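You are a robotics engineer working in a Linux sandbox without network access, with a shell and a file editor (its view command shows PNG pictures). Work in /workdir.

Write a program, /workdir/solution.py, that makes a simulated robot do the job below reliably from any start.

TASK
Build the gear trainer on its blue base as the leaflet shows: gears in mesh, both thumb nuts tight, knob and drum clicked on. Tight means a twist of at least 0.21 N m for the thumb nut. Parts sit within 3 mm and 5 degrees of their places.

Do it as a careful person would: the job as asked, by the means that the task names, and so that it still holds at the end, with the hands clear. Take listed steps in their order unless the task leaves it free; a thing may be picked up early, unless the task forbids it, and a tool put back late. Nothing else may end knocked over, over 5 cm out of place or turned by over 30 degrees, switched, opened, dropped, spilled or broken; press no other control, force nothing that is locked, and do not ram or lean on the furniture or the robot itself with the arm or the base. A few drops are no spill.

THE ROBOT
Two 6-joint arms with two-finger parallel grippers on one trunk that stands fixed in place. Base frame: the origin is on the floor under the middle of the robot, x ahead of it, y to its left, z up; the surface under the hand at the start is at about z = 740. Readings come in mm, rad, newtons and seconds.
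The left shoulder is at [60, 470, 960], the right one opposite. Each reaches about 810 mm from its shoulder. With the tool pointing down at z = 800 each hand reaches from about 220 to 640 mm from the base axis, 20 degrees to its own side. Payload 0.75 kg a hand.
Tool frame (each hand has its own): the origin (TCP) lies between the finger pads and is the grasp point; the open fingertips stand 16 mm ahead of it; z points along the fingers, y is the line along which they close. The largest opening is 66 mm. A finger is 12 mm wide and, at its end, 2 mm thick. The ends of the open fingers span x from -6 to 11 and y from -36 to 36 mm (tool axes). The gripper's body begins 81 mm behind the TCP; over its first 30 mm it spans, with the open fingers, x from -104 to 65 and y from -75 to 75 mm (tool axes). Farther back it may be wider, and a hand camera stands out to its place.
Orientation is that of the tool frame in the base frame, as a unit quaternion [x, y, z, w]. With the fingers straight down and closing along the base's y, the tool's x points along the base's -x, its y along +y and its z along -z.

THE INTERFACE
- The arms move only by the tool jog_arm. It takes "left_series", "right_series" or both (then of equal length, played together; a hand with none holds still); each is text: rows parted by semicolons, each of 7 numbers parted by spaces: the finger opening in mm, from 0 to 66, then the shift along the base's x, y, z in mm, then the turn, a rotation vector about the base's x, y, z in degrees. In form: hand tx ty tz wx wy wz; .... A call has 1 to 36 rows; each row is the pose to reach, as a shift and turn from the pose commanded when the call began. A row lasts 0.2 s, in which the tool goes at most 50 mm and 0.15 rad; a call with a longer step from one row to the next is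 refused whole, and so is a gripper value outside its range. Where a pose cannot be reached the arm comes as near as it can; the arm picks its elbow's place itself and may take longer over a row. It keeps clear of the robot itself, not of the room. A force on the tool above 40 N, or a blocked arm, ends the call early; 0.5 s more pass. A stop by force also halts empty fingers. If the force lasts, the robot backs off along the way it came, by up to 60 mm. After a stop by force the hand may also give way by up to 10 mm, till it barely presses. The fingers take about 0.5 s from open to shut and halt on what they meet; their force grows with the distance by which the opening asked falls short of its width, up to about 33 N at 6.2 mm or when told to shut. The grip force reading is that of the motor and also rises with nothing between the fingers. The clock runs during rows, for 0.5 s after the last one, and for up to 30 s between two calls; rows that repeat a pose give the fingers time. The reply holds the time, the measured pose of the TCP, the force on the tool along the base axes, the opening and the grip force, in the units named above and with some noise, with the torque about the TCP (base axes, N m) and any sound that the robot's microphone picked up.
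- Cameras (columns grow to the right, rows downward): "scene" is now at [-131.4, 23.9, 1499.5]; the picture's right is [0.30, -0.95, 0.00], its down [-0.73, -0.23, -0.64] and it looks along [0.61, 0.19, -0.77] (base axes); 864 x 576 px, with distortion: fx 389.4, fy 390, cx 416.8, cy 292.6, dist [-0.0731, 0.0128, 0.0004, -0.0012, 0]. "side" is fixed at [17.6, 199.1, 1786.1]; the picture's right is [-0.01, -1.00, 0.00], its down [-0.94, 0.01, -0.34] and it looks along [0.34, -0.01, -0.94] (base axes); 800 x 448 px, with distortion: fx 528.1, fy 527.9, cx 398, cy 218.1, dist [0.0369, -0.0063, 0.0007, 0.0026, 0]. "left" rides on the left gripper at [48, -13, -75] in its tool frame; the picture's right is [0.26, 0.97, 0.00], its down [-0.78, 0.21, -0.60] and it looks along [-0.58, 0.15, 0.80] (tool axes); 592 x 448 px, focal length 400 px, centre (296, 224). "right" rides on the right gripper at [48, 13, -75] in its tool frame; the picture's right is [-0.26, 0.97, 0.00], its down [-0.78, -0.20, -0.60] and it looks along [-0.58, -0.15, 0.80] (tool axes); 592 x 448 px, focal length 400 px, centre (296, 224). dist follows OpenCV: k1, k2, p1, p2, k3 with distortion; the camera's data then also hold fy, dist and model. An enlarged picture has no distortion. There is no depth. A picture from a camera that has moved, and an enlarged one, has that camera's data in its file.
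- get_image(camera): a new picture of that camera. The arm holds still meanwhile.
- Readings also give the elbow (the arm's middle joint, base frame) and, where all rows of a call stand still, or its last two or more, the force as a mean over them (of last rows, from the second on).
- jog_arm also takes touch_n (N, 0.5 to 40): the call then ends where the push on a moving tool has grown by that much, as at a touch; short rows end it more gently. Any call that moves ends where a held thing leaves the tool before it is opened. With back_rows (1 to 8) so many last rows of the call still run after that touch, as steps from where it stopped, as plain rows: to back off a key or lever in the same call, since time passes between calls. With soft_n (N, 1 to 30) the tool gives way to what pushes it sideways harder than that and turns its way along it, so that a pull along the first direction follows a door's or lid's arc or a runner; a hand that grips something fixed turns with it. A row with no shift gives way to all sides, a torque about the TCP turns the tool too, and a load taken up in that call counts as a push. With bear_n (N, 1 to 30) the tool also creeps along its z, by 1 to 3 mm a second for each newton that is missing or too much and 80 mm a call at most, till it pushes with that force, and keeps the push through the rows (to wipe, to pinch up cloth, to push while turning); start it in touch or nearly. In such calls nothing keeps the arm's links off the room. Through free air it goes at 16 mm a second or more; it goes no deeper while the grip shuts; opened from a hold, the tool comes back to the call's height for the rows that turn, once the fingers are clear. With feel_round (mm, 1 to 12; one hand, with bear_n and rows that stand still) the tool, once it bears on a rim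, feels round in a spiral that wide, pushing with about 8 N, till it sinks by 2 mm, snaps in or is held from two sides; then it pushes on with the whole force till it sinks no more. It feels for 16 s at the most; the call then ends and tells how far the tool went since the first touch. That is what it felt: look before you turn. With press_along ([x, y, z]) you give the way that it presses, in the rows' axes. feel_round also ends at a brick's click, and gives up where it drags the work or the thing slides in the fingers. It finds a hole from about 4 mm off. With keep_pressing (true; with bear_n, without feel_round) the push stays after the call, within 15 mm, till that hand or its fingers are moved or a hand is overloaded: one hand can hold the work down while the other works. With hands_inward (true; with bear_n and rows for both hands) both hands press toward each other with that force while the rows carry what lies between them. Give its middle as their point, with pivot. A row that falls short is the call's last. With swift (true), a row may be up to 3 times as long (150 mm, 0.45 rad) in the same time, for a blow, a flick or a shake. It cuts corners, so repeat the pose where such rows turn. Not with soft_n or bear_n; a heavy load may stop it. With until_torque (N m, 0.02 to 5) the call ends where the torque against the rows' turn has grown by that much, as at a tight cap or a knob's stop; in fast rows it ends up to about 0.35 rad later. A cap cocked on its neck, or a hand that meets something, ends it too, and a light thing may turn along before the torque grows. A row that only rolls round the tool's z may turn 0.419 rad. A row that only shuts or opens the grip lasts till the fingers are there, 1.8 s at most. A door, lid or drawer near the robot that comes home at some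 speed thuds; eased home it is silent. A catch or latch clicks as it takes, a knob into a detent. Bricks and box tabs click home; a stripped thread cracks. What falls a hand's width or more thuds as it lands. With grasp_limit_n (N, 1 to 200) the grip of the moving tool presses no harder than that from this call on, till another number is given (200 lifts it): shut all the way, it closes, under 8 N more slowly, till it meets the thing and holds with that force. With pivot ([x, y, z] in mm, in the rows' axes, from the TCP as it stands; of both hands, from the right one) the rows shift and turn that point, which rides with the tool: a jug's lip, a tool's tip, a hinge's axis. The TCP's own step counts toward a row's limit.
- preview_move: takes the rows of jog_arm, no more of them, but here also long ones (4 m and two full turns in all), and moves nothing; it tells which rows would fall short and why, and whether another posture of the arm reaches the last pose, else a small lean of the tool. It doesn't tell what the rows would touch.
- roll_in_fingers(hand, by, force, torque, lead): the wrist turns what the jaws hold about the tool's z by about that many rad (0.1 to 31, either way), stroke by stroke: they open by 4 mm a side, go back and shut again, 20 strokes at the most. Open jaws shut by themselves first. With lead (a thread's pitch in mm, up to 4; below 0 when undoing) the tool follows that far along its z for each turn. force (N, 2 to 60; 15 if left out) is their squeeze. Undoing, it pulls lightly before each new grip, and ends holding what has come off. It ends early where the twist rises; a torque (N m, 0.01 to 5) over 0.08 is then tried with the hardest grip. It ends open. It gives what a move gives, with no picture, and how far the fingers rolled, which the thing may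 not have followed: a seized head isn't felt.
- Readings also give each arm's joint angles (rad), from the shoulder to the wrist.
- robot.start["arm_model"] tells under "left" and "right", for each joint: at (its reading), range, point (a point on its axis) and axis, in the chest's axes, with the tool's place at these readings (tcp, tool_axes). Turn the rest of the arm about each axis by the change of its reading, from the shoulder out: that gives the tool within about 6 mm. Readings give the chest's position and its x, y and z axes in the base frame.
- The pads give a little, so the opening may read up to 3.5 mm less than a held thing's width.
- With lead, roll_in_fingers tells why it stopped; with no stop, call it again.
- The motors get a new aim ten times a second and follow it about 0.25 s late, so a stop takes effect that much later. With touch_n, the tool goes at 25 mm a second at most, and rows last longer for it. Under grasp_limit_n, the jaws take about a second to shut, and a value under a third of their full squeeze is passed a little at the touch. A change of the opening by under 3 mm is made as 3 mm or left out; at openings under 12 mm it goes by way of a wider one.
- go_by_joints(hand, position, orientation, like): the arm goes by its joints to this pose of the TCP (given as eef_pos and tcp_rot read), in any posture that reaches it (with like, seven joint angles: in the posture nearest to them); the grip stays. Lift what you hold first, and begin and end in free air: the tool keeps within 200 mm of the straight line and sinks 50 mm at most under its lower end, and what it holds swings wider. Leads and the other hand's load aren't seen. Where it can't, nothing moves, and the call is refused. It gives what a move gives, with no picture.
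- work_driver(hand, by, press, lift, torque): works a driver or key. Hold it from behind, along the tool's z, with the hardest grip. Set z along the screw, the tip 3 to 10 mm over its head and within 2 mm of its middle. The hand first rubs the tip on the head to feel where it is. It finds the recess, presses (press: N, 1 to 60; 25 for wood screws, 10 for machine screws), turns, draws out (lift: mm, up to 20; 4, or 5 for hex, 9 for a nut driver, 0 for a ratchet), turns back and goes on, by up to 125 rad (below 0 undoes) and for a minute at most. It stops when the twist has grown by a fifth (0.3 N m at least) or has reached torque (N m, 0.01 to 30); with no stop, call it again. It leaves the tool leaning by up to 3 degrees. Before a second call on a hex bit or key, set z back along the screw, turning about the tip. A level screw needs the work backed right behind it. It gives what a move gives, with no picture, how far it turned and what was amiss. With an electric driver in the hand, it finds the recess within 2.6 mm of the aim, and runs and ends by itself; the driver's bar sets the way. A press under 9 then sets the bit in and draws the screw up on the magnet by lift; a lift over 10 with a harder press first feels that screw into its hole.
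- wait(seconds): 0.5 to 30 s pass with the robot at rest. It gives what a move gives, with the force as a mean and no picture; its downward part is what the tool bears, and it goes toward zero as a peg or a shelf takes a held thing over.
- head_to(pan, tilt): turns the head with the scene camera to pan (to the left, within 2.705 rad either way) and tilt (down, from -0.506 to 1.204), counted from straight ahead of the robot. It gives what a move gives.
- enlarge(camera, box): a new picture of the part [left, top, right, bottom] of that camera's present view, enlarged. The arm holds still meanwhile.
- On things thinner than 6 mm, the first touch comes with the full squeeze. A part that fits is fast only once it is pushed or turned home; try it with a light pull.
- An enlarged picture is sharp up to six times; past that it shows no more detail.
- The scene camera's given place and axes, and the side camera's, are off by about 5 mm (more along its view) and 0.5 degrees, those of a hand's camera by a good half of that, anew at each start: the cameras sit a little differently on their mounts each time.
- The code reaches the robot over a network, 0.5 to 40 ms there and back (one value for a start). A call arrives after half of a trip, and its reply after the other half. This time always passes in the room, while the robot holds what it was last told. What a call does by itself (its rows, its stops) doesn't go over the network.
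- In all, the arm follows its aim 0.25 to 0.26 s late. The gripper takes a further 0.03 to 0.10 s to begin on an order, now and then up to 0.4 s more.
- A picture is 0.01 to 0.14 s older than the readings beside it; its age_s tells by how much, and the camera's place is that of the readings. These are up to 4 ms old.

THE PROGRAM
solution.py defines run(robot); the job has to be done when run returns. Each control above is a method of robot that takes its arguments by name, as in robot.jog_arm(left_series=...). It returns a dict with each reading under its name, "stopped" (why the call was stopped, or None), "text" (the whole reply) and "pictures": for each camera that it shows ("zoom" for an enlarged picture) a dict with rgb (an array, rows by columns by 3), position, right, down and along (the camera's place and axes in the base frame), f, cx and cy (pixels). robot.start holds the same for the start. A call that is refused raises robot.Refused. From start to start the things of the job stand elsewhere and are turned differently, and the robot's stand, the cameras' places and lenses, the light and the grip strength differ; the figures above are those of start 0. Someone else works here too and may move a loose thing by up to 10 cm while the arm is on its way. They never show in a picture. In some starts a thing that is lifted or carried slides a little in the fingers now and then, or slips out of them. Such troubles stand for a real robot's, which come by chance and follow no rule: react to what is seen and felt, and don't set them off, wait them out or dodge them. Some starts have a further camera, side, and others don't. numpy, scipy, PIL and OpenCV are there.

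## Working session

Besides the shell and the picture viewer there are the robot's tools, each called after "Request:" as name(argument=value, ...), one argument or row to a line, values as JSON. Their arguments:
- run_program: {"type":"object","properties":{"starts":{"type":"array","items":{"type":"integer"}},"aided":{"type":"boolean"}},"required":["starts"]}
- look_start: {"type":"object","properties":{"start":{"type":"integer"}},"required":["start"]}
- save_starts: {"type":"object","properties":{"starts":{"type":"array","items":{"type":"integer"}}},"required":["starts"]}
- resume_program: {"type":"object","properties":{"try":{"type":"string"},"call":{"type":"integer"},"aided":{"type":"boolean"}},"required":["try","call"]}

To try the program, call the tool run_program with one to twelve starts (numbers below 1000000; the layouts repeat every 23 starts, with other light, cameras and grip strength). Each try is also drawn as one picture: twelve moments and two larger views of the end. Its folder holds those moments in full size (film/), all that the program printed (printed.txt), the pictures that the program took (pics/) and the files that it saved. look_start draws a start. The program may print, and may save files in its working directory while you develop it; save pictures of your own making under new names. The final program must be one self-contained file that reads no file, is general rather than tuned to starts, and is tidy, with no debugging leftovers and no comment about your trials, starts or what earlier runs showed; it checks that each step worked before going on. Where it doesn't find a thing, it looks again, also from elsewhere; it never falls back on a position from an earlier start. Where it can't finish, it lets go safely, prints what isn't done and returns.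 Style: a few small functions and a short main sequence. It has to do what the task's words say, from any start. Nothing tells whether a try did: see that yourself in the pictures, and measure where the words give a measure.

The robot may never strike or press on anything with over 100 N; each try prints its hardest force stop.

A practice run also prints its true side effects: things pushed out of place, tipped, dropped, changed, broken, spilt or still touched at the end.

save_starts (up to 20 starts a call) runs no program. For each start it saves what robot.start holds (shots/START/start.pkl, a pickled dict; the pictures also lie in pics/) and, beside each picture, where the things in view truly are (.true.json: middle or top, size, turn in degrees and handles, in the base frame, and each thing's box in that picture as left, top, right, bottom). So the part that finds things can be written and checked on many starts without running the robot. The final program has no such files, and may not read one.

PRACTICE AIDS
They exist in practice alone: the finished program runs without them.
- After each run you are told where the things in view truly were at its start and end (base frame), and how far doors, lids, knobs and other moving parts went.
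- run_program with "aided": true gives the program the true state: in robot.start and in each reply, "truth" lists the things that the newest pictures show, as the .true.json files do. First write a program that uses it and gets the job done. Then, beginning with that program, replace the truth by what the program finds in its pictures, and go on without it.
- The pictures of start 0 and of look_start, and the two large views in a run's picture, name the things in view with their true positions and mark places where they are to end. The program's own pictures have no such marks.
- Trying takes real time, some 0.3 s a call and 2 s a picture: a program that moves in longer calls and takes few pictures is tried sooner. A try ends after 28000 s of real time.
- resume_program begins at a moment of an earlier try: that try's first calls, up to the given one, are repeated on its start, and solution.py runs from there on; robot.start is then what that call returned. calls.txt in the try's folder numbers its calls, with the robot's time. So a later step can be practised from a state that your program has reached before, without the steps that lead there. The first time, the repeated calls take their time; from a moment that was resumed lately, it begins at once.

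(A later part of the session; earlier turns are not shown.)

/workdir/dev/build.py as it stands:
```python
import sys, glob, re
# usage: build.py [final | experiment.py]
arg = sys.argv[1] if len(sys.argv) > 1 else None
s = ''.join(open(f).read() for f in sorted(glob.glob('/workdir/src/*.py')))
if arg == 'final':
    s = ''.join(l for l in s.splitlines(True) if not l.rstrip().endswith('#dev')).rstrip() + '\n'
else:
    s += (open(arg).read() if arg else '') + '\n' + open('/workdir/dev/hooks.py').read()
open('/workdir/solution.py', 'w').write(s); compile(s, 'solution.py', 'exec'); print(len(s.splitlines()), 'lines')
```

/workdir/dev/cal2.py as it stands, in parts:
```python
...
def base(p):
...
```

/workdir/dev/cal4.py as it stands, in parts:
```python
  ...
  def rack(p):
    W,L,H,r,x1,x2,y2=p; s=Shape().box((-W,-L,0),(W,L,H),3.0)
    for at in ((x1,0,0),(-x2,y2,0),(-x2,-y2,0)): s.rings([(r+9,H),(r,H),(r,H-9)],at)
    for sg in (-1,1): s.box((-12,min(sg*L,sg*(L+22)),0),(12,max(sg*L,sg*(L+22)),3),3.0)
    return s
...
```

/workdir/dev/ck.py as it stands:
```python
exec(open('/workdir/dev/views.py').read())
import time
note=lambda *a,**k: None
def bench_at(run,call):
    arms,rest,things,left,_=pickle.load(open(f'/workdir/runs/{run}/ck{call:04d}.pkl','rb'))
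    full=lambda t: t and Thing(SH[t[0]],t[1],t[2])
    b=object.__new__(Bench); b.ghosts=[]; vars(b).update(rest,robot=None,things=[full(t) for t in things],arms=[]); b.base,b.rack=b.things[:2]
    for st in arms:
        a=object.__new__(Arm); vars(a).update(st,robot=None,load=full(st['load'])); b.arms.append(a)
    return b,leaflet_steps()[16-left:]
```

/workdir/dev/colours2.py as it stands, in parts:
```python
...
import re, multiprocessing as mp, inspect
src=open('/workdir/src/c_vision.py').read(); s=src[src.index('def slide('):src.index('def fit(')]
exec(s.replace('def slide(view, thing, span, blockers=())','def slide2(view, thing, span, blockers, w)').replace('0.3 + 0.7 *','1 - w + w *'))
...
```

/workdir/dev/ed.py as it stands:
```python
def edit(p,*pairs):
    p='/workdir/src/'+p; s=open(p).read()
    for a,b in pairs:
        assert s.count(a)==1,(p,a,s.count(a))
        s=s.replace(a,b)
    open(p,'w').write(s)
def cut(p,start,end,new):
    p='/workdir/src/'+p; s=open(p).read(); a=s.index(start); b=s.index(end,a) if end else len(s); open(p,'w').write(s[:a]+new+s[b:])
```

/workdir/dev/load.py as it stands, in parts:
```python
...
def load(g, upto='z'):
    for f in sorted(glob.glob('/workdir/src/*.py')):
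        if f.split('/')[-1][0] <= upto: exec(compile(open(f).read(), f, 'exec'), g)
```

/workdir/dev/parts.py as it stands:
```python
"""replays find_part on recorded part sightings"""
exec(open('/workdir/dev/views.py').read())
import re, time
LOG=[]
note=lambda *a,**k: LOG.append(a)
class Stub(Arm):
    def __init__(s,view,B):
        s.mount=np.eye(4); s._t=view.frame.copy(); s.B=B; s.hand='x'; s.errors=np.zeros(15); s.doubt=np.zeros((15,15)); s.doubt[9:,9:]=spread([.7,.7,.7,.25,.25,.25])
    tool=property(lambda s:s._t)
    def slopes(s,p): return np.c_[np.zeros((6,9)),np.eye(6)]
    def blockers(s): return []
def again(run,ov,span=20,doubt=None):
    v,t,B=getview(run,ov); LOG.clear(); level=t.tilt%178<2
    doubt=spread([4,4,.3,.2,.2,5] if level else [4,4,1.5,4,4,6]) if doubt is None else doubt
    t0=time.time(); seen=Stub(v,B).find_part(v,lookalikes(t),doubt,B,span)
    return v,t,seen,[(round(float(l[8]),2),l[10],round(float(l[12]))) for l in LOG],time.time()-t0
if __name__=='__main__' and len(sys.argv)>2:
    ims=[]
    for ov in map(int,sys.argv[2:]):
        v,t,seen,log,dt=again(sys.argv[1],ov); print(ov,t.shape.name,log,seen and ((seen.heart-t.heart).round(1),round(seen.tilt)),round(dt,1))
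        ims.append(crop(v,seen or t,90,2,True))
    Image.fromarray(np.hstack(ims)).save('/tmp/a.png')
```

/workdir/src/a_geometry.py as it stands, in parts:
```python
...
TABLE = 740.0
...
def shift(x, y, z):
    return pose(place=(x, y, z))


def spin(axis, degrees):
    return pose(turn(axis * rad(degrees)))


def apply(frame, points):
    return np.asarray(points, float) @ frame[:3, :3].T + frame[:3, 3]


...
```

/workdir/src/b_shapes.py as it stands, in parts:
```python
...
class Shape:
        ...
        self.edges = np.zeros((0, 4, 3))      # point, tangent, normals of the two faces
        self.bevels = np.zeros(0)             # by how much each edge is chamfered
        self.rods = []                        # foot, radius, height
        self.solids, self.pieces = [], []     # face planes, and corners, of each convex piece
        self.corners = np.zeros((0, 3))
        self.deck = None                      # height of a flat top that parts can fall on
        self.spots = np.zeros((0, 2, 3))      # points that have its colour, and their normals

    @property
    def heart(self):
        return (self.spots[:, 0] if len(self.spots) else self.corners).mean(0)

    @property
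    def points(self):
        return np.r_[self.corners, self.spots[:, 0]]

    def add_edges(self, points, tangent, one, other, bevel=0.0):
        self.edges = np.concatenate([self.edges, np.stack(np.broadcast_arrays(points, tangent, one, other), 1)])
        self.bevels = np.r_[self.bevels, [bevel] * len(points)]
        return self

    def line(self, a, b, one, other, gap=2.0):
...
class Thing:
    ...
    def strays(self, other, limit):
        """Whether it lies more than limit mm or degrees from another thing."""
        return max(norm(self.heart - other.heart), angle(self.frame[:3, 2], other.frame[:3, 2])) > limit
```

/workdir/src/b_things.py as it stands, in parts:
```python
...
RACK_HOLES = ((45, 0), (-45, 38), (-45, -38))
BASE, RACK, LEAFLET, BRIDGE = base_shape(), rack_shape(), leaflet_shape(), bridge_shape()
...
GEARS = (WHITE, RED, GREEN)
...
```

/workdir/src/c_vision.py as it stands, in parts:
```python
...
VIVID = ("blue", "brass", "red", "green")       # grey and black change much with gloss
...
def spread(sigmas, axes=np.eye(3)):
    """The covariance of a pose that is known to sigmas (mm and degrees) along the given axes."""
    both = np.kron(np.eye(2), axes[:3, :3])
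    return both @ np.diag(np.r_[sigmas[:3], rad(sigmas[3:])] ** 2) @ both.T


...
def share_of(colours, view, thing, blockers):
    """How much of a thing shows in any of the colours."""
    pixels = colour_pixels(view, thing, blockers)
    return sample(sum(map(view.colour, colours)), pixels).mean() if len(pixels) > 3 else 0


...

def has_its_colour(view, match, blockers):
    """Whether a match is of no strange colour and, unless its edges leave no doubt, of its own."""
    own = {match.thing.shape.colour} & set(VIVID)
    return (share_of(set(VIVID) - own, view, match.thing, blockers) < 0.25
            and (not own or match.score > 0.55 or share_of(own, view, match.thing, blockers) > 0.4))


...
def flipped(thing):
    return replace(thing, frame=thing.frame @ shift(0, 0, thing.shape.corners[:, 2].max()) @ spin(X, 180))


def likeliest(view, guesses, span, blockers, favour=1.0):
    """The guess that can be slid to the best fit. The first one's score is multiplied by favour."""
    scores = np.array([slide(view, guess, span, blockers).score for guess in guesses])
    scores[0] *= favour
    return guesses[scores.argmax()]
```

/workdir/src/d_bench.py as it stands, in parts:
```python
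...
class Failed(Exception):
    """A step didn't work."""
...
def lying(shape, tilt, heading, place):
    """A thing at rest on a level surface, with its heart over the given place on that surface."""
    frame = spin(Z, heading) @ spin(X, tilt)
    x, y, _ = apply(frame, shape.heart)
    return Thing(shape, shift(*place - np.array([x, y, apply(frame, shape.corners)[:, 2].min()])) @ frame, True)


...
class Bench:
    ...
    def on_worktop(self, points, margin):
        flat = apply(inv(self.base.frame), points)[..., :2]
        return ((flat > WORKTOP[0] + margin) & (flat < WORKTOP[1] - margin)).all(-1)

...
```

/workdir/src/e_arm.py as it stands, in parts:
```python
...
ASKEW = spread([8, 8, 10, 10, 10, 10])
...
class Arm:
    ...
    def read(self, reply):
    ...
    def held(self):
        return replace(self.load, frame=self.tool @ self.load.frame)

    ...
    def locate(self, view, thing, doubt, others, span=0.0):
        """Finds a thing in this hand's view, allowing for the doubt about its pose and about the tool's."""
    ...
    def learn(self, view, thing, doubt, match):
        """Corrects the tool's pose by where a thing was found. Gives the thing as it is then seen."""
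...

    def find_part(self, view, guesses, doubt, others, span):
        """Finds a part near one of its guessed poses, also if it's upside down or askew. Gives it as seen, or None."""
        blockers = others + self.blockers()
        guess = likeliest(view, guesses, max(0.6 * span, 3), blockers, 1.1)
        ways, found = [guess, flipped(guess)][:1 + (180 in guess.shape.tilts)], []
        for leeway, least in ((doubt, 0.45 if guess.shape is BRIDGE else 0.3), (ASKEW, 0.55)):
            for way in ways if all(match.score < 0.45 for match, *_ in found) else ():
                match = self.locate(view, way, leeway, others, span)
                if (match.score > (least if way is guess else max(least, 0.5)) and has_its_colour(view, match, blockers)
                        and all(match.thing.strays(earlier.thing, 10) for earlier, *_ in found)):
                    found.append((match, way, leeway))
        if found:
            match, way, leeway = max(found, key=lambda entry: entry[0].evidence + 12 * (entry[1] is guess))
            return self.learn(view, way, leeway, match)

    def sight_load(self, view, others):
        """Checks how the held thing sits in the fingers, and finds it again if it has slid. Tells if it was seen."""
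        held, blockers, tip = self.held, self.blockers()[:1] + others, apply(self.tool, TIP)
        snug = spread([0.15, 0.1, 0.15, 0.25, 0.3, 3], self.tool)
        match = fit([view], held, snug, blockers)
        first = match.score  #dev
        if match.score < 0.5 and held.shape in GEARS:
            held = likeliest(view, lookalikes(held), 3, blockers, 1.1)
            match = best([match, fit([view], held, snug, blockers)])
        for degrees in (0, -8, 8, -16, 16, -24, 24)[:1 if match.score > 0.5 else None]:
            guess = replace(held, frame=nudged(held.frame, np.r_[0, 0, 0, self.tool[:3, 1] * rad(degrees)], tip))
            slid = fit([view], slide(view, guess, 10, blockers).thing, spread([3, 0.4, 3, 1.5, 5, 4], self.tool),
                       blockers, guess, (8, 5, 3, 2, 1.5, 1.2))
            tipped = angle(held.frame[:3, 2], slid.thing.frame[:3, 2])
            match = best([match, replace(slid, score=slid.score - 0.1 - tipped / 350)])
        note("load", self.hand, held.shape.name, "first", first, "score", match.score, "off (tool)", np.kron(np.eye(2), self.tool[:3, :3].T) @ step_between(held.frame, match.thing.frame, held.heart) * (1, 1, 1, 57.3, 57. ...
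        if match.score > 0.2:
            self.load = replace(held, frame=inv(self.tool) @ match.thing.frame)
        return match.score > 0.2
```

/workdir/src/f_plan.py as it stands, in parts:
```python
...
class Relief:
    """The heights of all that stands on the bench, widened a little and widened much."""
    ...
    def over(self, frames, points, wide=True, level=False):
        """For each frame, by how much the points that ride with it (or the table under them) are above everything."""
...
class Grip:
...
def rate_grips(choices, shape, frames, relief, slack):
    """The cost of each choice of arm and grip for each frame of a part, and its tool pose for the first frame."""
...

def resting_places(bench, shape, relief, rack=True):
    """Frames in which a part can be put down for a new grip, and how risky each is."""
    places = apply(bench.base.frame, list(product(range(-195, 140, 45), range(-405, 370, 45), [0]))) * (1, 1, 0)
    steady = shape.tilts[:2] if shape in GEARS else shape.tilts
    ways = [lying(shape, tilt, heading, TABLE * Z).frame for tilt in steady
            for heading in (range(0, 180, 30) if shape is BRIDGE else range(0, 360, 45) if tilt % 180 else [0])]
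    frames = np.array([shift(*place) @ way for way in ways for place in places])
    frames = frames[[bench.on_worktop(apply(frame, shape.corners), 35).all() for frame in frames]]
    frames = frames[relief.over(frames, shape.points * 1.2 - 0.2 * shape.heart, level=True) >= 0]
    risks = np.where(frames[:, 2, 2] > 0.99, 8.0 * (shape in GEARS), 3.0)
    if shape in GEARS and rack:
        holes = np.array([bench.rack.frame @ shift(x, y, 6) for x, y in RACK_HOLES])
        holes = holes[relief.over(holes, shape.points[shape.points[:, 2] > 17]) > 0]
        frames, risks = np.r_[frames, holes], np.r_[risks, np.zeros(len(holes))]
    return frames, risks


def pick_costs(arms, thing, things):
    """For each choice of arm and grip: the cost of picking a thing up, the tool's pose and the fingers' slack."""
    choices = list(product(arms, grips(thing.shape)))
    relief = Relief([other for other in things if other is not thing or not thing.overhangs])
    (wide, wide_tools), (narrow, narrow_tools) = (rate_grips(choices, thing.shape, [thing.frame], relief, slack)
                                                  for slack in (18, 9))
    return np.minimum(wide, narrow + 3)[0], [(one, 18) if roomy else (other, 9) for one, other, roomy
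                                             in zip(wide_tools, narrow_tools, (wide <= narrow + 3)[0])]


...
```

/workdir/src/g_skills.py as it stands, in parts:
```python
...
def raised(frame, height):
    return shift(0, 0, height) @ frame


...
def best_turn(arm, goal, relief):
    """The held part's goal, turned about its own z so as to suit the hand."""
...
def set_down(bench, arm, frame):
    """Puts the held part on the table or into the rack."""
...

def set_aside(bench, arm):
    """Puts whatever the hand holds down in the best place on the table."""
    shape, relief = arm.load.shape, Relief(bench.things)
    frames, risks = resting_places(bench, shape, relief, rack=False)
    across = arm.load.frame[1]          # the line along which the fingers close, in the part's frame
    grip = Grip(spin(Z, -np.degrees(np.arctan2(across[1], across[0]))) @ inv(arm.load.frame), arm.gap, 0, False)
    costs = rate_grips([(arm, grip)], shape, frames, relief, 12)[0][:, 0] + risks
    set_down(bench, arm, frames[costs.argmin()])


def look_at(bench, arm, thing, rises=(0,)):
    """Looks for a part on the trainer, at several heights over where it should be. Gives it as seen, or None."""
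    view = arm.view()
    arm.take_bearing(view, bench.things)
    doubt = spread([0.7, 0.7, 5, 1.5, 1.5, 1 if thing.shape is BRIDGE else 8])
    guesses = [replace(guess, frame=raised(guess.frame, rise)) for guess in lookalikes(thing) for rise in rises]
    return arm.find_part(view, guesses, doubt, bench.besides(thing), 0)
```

```bash
cd /workdir; python - <<'E'
exec(open('dev/ed.py').read())
edit('c_vision.py', ('''def has_its_colour(view, match, blockers):
    """Whether a match is of no strange colour and, unless its edges leave no doubt, of its own."""
    own = {match.thing.shape.colour} & set(VIVID)
    return (share_of(set(VIVID) - own, view, match.thing, blockers) < 0.25
            and (not own or match.score > 0.55 or share_of(own, view, match.thing, blockers) > 0.4))
''','''def has_its_colour(view, thing, blockers, lenient):
    """Whether a thing shows no strange colour and, unless glare is allowed for, its own."""
    own = {thing.shape.colour} & set(VIVID)
    return (share_of(set(VIVID) - own, view, thing, blockers) < 0.25
            and (not own or lenient or share_of(own, view, thing, blockers) > 0.4))
'''))
cut('e_arm.py','    def find_part(','    def sight_load(','''    def find_part(self, view, guesses, doubt, others, span):
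        """Finds a part near one of its guessed poses, also if it's upside down or askew. Gives it as seen, or None."""
        blockers, found = others + self.blockers(), []
        guess = likeliest(view, guesses, max(0.6 * span, 3), blockers, 1.1)
        ways, twins = [guess, flipped(guess)], [other for other in others if other.shape is guess.shape]
        for leeway in (doubt, ASKEW):
            for way in ways[:1 + (180 in guess.shape.tilts)] if all(seen.score < 0.45 for seen, *_ in found) else ():
                match, expected = self.locate(view, way, leeway, others, span), way is guess and leeway is doubt
                least = 0.55 if leeway is ASKEW else 0.5 if not expected else 0.45 if guess.shape is BRIDGE else 0.3
                if (match.score > least and nearest([guess, *twins], match.thing.heart) is guess
                        and has_its_colour(view, match.thing, blockers, expected and match.score > 0.55)
                        and all(match.thing.strays(seen.thing, 10) for seen, *_ in found)):
                    found.append((match, way, leeway))
        if found:
            match, way, leeway = max(found, key=lambda entry: entry[0].evidence + 12 * (entry[1] is guess))
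            return self.learn(view, way, leeway, match)

''')
edit('b_shapes.py', ('''other.frame[:3, 2])) > limit
''','''other.frame[:3, 2])) > limit


def nearest(things, point):
    return min(things, key=lambda thing: norm(thing.heart - point))
'''),('''    @property
    def points(self):''','''    @property
    def steady_tilts(self):
        return self.tilts[:2] if self in GEARS else self.tilts

    @property
    def points(self):'''))
cut('f_plan.py','def resting_places(','def pick_costs(','''def table_places(bench, shape, tilts, relief):
    """Frames in which a part can be put down on the table, and how risky each is."""
    places = apply(bench.base.frame, list(product(range(-195, 140, 45), range(-405, 370, 45), [0]))) * (1, 1, 0)
    ways = [lying(shape, tilt, heading, TABLE * Z).frame for tilt in tilts
            for heading in (range(0, 180, 30) if shape is BRIDGE else range(0, 360, 45) if tilt % 180 else [0])]
    frames = np.array([shift(*place) @ way for way in ways for place in places])
    frames = frames[[bench.on_worktop(apply(frame, shape.corners), 35).all() for frame in frames]]
    frames = frames[relief.over(frames, shape.points * 1.2 - 0.2 * shape.heart, level=True) >= 0]
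    return frames, np.where(frames[:, 2, 2] > 0.99, 8.0 * (shape in GEARS), 3.0)


def resting_places(bench, shape, relief):
    """Frames in which a part can wait for a new grip, and how risky each is. A gear can also stand in the rack."""
    frames, risks = table_places(bench, shape, shape.steady_tilts, relief)
    if shape in GEARS:
        holes = np.array([bench.rack.frame @ shift(x, y, 6) for x, y in RACK_HOLES])
        holes = holes[relief.over(holes, shape.points[shape.points[:, 2] > 17]) > 0]
        frames, risks = np.r_[frames, holes], np.r_[risks, np.zeros(len(holes))]
    return frames, risks


''')
cut('g_skills.py','def set_aside(','def look_at(','''def set_aside(bench, arm):
    """Puts whatever the hand holds down in the best place on the table, at worst tilted as it is held."""
    shape, relief = arm.load.shape, Relief(bench.things)
    across = arm.load.frame[1]          # the line along which the fingers close, in the part's frame
    grip = Grip(spin(Z, -np.degrees(np.arctan2(across[1], across[0]))) @ inv(arm.load.frame), arm.gap, 0, False)
    for tilts, clash in product((shape.steady_tilts, [arm.held.tilt]), (0, 5)):
        frames, risks = table_places(bench, shape, tilts, relief)
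        costs = rate_grips([(arm, grip)], shape, raised(frames, clash), relief, 12)[0][:, 0] + risks
        if np.isfinite(costs.min()):
            return set_down(bench, arm, frames[costs.argmin()])
    raise Failed(f"there's no place to put the {shape.name} down")


''')
E
python dev/build.py; cat dev/views.py | head -30; bash dev/lg.sh 031_start124 595 675 | grep -vE "base span" | cut -c1-150
```

```text
1898 lines
import sys,glob,json; sys.path.insert(0,'/workdir/dev')
from load import *; load(globals())
from PIL import Image
from dbg2 import overlay; from mont import mont
np.set_printoptions(precision=2,suppress=True,linewidth=200)
SH={s.name:s for s in (*PARTS,BASE,RACK,LEAFLET)}
def recs(p):
    f=open(p,'rb')
    while True:
        try: yield pickle.load(f)
        except EOFError: return
def getview(run,ov):
    """view, thing, blockers of an overlay"""
    r=[r for r in recs(f'/workdir/runs/{run}/views.pkl') if r[0]==ov][0]
    calls=[int(l.split()[0]) for l in open(f'/workdir/runs/{run}/calls.txt') if l.split()[-1] in('get_image','enlarge')]
    pngs=sorted((p for p in glob.glob(f'/workdir/runs/{run}/pics/*.png') if '/000_' not in p),key=lambda p:int(p.split('/')[-1].split('_')[0]))
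    png=pngs[calls.index(r[1])]
    v=View(dict(rgb=np.array(Image.open(png).convert('RGB')),f=r[3],cx=r[4][0],cy=r[4][1]),r[2])
    import re
    gap=66
    for l in open(f'/workdir/runs/{run}/log.txt'):
        m=re.match(r'\s*c(\d+) .*gap (\S+)',l)
        if m and int(m[1])<=r[1]: gap=float(m[2])
    mk=lambda n,f: Thing(fingers_shape(gap) if n=='fingers' else SH[n],f)
    return v,mk(*r[5][0]),[mk(*b) for b in r[6]]
def crop(v,t,half=60,k=4,over=None):
    u,w=v.pixels(t.heart).astype(int); a=overlay(globals(),v,[t] if over else [],[],k)
    a=np.pad(a,((half*k,)*2,(half*k,)*2,(0,0))); return a[w*k:(w+2*half)*k,u*k:(u+2*half)*k]
c595 t1293 stroke 0 to 25.76 height 5.22 felt 3.32 T [-45 18 8] gap 26.80 free True
c596 t1301 stroke 0 to 154.44 height 4.77 felt 3.04 T [-16 29 3] gap 26.80 free True
c603 t1321 stroke 0 to -24.91 height 4.33 felt 2.40 T [10 -2 6] gap 26.30 free True
c604 t1329 stroke 0 to 104.61 height 3.88 felt 2.08 T [-13 52 3] gap 26.30 free True
c605 t1333 stroke 0 to 154.79 height 3.43 felt 2.21 T [36 -12 2] gap 26.30 free True
c612 t1356 stroke 0 to -25.01 height 3.25 felt 4.06 T [15 -5 2] gap 26.50 free True
c613 t1361 stroke 0 to 104.17 height 2.80 felt 3.51 T [-36 37 11] gap 26.30 free True
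c614 t1364 stroke 0 to 154.71 height 2.35 felt 3.52 T [23 -16 1] gap 26.30 free True
c621 t1383 stroke 0 to -25.26 height 2.18 felt 3.07 T [18 -23 5] gap 26.80 free True
c622 t1391 stroke 0 to 57.30 height 1.73 felt 2.31 T [-21 21 4] gap 26.30 free True
c623 t1398 stroke 0 to 139.90 height 1.44 felt 2.02 T [23 -21 6] gap 26.30 free True
c624 t1400 stroke 0 to 154.88 height 1.16 felt 1.84 T [-35 12 6] gap 26.30 free True
c630 t1420 stroke 0 to -71.72 height 1.10 felt -1.65 T [-29 35 1] gap 26.80 free True
c631 t1425 stroke 0 to 10.74 height 0.81 felt -1.77 T [18 -31 1] gap 26.80 free True
c632 t1430 stroke 0 to 93.17 height 0.53 felt -1.84 T [-13 29 -1] gap 26.70 free True
c633 t1432 TEXT stopped in row 4 (right hand): the torque grew by the amount asked
c633 t1432 stroke 0 to 96.10 height 0.24 felt -2.03 T [-23 44 -9] gap 26.70 free False
c634 t1433 twist 96.74 T [8 5 0] gap 26.70
c635 t1434 twist 97.93 T [5 18 -1] gap 26.70
c636 t1435 twist 99.24 T [-17 40 4] gap 26.70
c637 t1436 twist 100.31 T [-39 32 10] gap 26.70
c638 t1437 twist 101.51 T [-40 36 10] gap 26.70
c639 t1438 twist 103.49 T [-19 43 8] gap 26.70
c640 t1445 stroke 0 to 154.36 height 0.23 felt -2.43 T [11 -8 2] gap 26.50 free True
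c641 t1446 twist 155.45 T [1 14 5] gap 26.50
c642 t1447 twist 156.87 T [-5 21 5] gap 26.50
c643 t1448 twist 158.09 T [-16 31 5] gap 26.50
c644 t1449 twist 159.51 T [-1 15 3] gap 26.50
c645 t1450 twist 160.80 T [-5 20 6] gap 26.50
c646 t1451 twist 162.10 T [-2 21 1] gap 26.50
c651 t1460 twist 40.49 T [-39 8 5] gap 26.70
c652 t1462 twist 42.31 T [17 -9 4] gap 26.70
c653 t1463 twist 43.35 T [19 -17 3] gap 26.70
c654 t1464 twist 44.70 T [31 -32 1] gap 26.70
c655 t1465 twist 45.85 T [31 -32 5] gap 26.70
c656 t1466 twist 46.90 T [20 -22 3] gap 26.70
c657 t1471 stroke 0 to 127.97 height 0.06 felt -0.07 T [-21 39 24] gap 20.20 free True
c660 t1474 sight right bridge span 2.32 rough 0.61 score 0.66 n 34 tilt 0.01 off [-0.1 0 0 0 0 0 ] [ov181 n660]
c660 t1474 sight right thumb nut span 12.80 rough 0.44 score 0.63 n 89 tilt 0.16 off [0.1 0 0.9 0 0.2 0 ] [ov182 n660]
c660 t1474 sight right thumb nut span 12.80 rough 0.28 score 0.38 n 140 tilt 179.67 off [0.3 -0.2 5.6 0.2 0.3 0 ] [ov183 n660]
c660 t1474 FAST False [0 0 0 0 0 0 0 0] counted 0.00 seen [0.1 0 0.9]
c660 t1474 TROUBLE the thumb nut isn't fast
c660 t1474 CHECKPOINT 13 cpu 138.13
c660 t1474 over thumb nut right 0 0.98
c663 t1482 sight right thumb nut span 12.79 rough 0.44 score 0.63 n 89 tilt 0.30 off [-0.3 -0.3 -3.5 -0.1 -0.3 0 ] [ov185 n663]
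c663 t1482 sight right thumb nut span 12.79 rough 0.27 score 0.34 n 140 tilt 179.79 off [-0.2 -0.1 1.4 -0.2 -0.1 0 ] [ov186 n663]
c667 t1488 twist -49.66 T [-38 15 18] gap 26.30
c668 t1489 twist -49.63 T [23 -2 32] gap 26.30
c669 t1490 twist -48.49 T [-40 17 44] gap 26.30
c672 t1493 sight right thumb nut span 12.80 rough 0.43 score 0.63 n 89 tilt 0.53 off [0.1 0.3 2.5 -0.5 0.3 0 ] [ov188 n672]
c672 t1493 sight right thumb nut span 12.80 rough 0.23 score 0.20 n 100 tilt 179.90 off [-0.3 -0.3 -6.9 -0.1 0.1 0 ] [ov189 n672]
c672 t1493 FAST True [44] counted 0.00 seen [0.1 0.2 -0.5]
c672 t1493 CHECKPOINT 14 cpu 139.00
c672 t1493 LEG knob 48.00 [572.7 -185.6 748.5] tilt 0.25 right 4.54 last lean 34.76 slack 18
c675 t1504 sight right knob span 20 rough 0.74 score 0.75 n 153 tilt 0.26 off [-1.7 -0.5 -0.1 0 0 0 ] [ov190 n675]
c675 t1504 sight right knob span 20 rough 0.48 score 0.50 n 212 tilt 179.75 off [-1.5 -1 0 0 0 0 ] [ov191 n675]
```

```bash
cd /workdir; cat > /tmp/t.py <<'E'
import sys; sys.argv=sys.argv[:1]
exec(open('/workdir/dev/parts.py').read())
for run,ov in (('031_start115',42),('031_start121',31),('031_start125',121),('031_start125',154),('030_start99',18),('030_start99',163),('030_start101',59),('028_start76',57)):
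    v,t,seen,log,dt=again(run,ov,12.8,spread([.7,.7,5,1.5,1.5,8]) if run<'031_' and 0 or run>'031' else None); print(run,ov,log,seen and ((seen.heart-t.heart).round(1),round(seen.tilt)))
exec(open('/workdir/dev/ck.py').read())
bench,todo=bench_at('031_start115',533)
set_down=lambda b,a,f: print(f.round(1), best_turn(a,f,Relief(b.things))[:3,3])
set_aside(bench,bench.arms[0])
E
python /tmp/t.py
```

```text
031_start115 42 [(0.0, 0, 0), (0.0, 0, 180), (0.0, 0, 45), (0.51, 65, 178)] None
031_start121 31 [(0.14, 91, 0), (0.38, 65, 180), (0.53, 97, 8), (0.33, 146, 173)] None
031_start125 121 [(0.19, 73, 0), (0.41, 40, 180), (0.73, 69, 1), (0.37, 82, 180)] None
031_start125 154 [(0.2, 71, 0), (0.26, 93, 180), (0.27, 76, 1), (0.34, 97, 178)] None
030_start99 18 [(0.38, 102, 0), (0.39, 143, 180), (0.37, 92, 8), (0.64, 137, 167)] (array([ 2.1, -1.7, -1.5]), 167)
030_start99 163 [(0.47, 91, 0), (0.61, 142, 180)] (array([1. , 0.5, 0.7]), 180)
030_start101 59 [(0.27, 216, 17), (0.71, 217, 18)] (array([  2.6,   3.4, -18.2]), 18)
028_start76 57 [(0.31, 157, 0), (0.76, 188, 22)] (array([-0.4, -2.5,  0.1]), 22)Traceback (most recent call last):
  File "/tmp/t.py", line 8, in <module>
    set_aside(bench,bench.arms[0])
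    ~~~~~~~~~^^^^^^^^^^^^^^^^^^^^^
  File "/workdir/src/g_skills.py", line 256, in set_aside
    grip = Grip(spin(Z, -np.degrees(np.arctan2(across[1], across[0]))) @ inv(arm.load.frame), arm.gap, 0, False)
                                                                                              ^^^^^^^
  File "/workdir/src/e_arm.py", line 123, in gap
    return float(self.reading("finger_gap"))
                 ~~~~~~~~~~~~^^^^^^^^^^^^^^
  File "/workdir/src/e_arm.py", line 114, in reading
    return np.array(self.reply[f"{self.hand}_{name}"])
                    ^^^^^^^^^^
AttributeError: 'Arm' object has no attribute 'reply'
```

```bash
cd /workdir; cat > /tmp/t.py <<'E'
exec(open('/workdir/dev/ck.py').read())
bench,todo=bench_at('031_start115',533)
bench.arms[0].reply={'left_finger_gap':35.4}
set_down=lambda b,a,f: print(f.round(1), best_turn(a,f,Relief(b.things))[:3,3])
set_aside(bench,bench.arms[0])
E
python /tmp/t.py; sed -i "s/a=object.__new__(Arm); vars(a).update(st,robot=None,/a=object.__new__(Arm); vars(a).update(st,robot=None,reply={st['hand']+'_finger_gap':30},/" dev/ck.py; python dev/build.py
```

```text
[[  0.9  -0.5   0.  333.4]
 [  0.5   0.9   0.   24.4]
 [  0.    0.    1.  740. ]
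 [  0.    0.    0.    1. ]] [333.39  24.37 740.  ]
1898 lines
```

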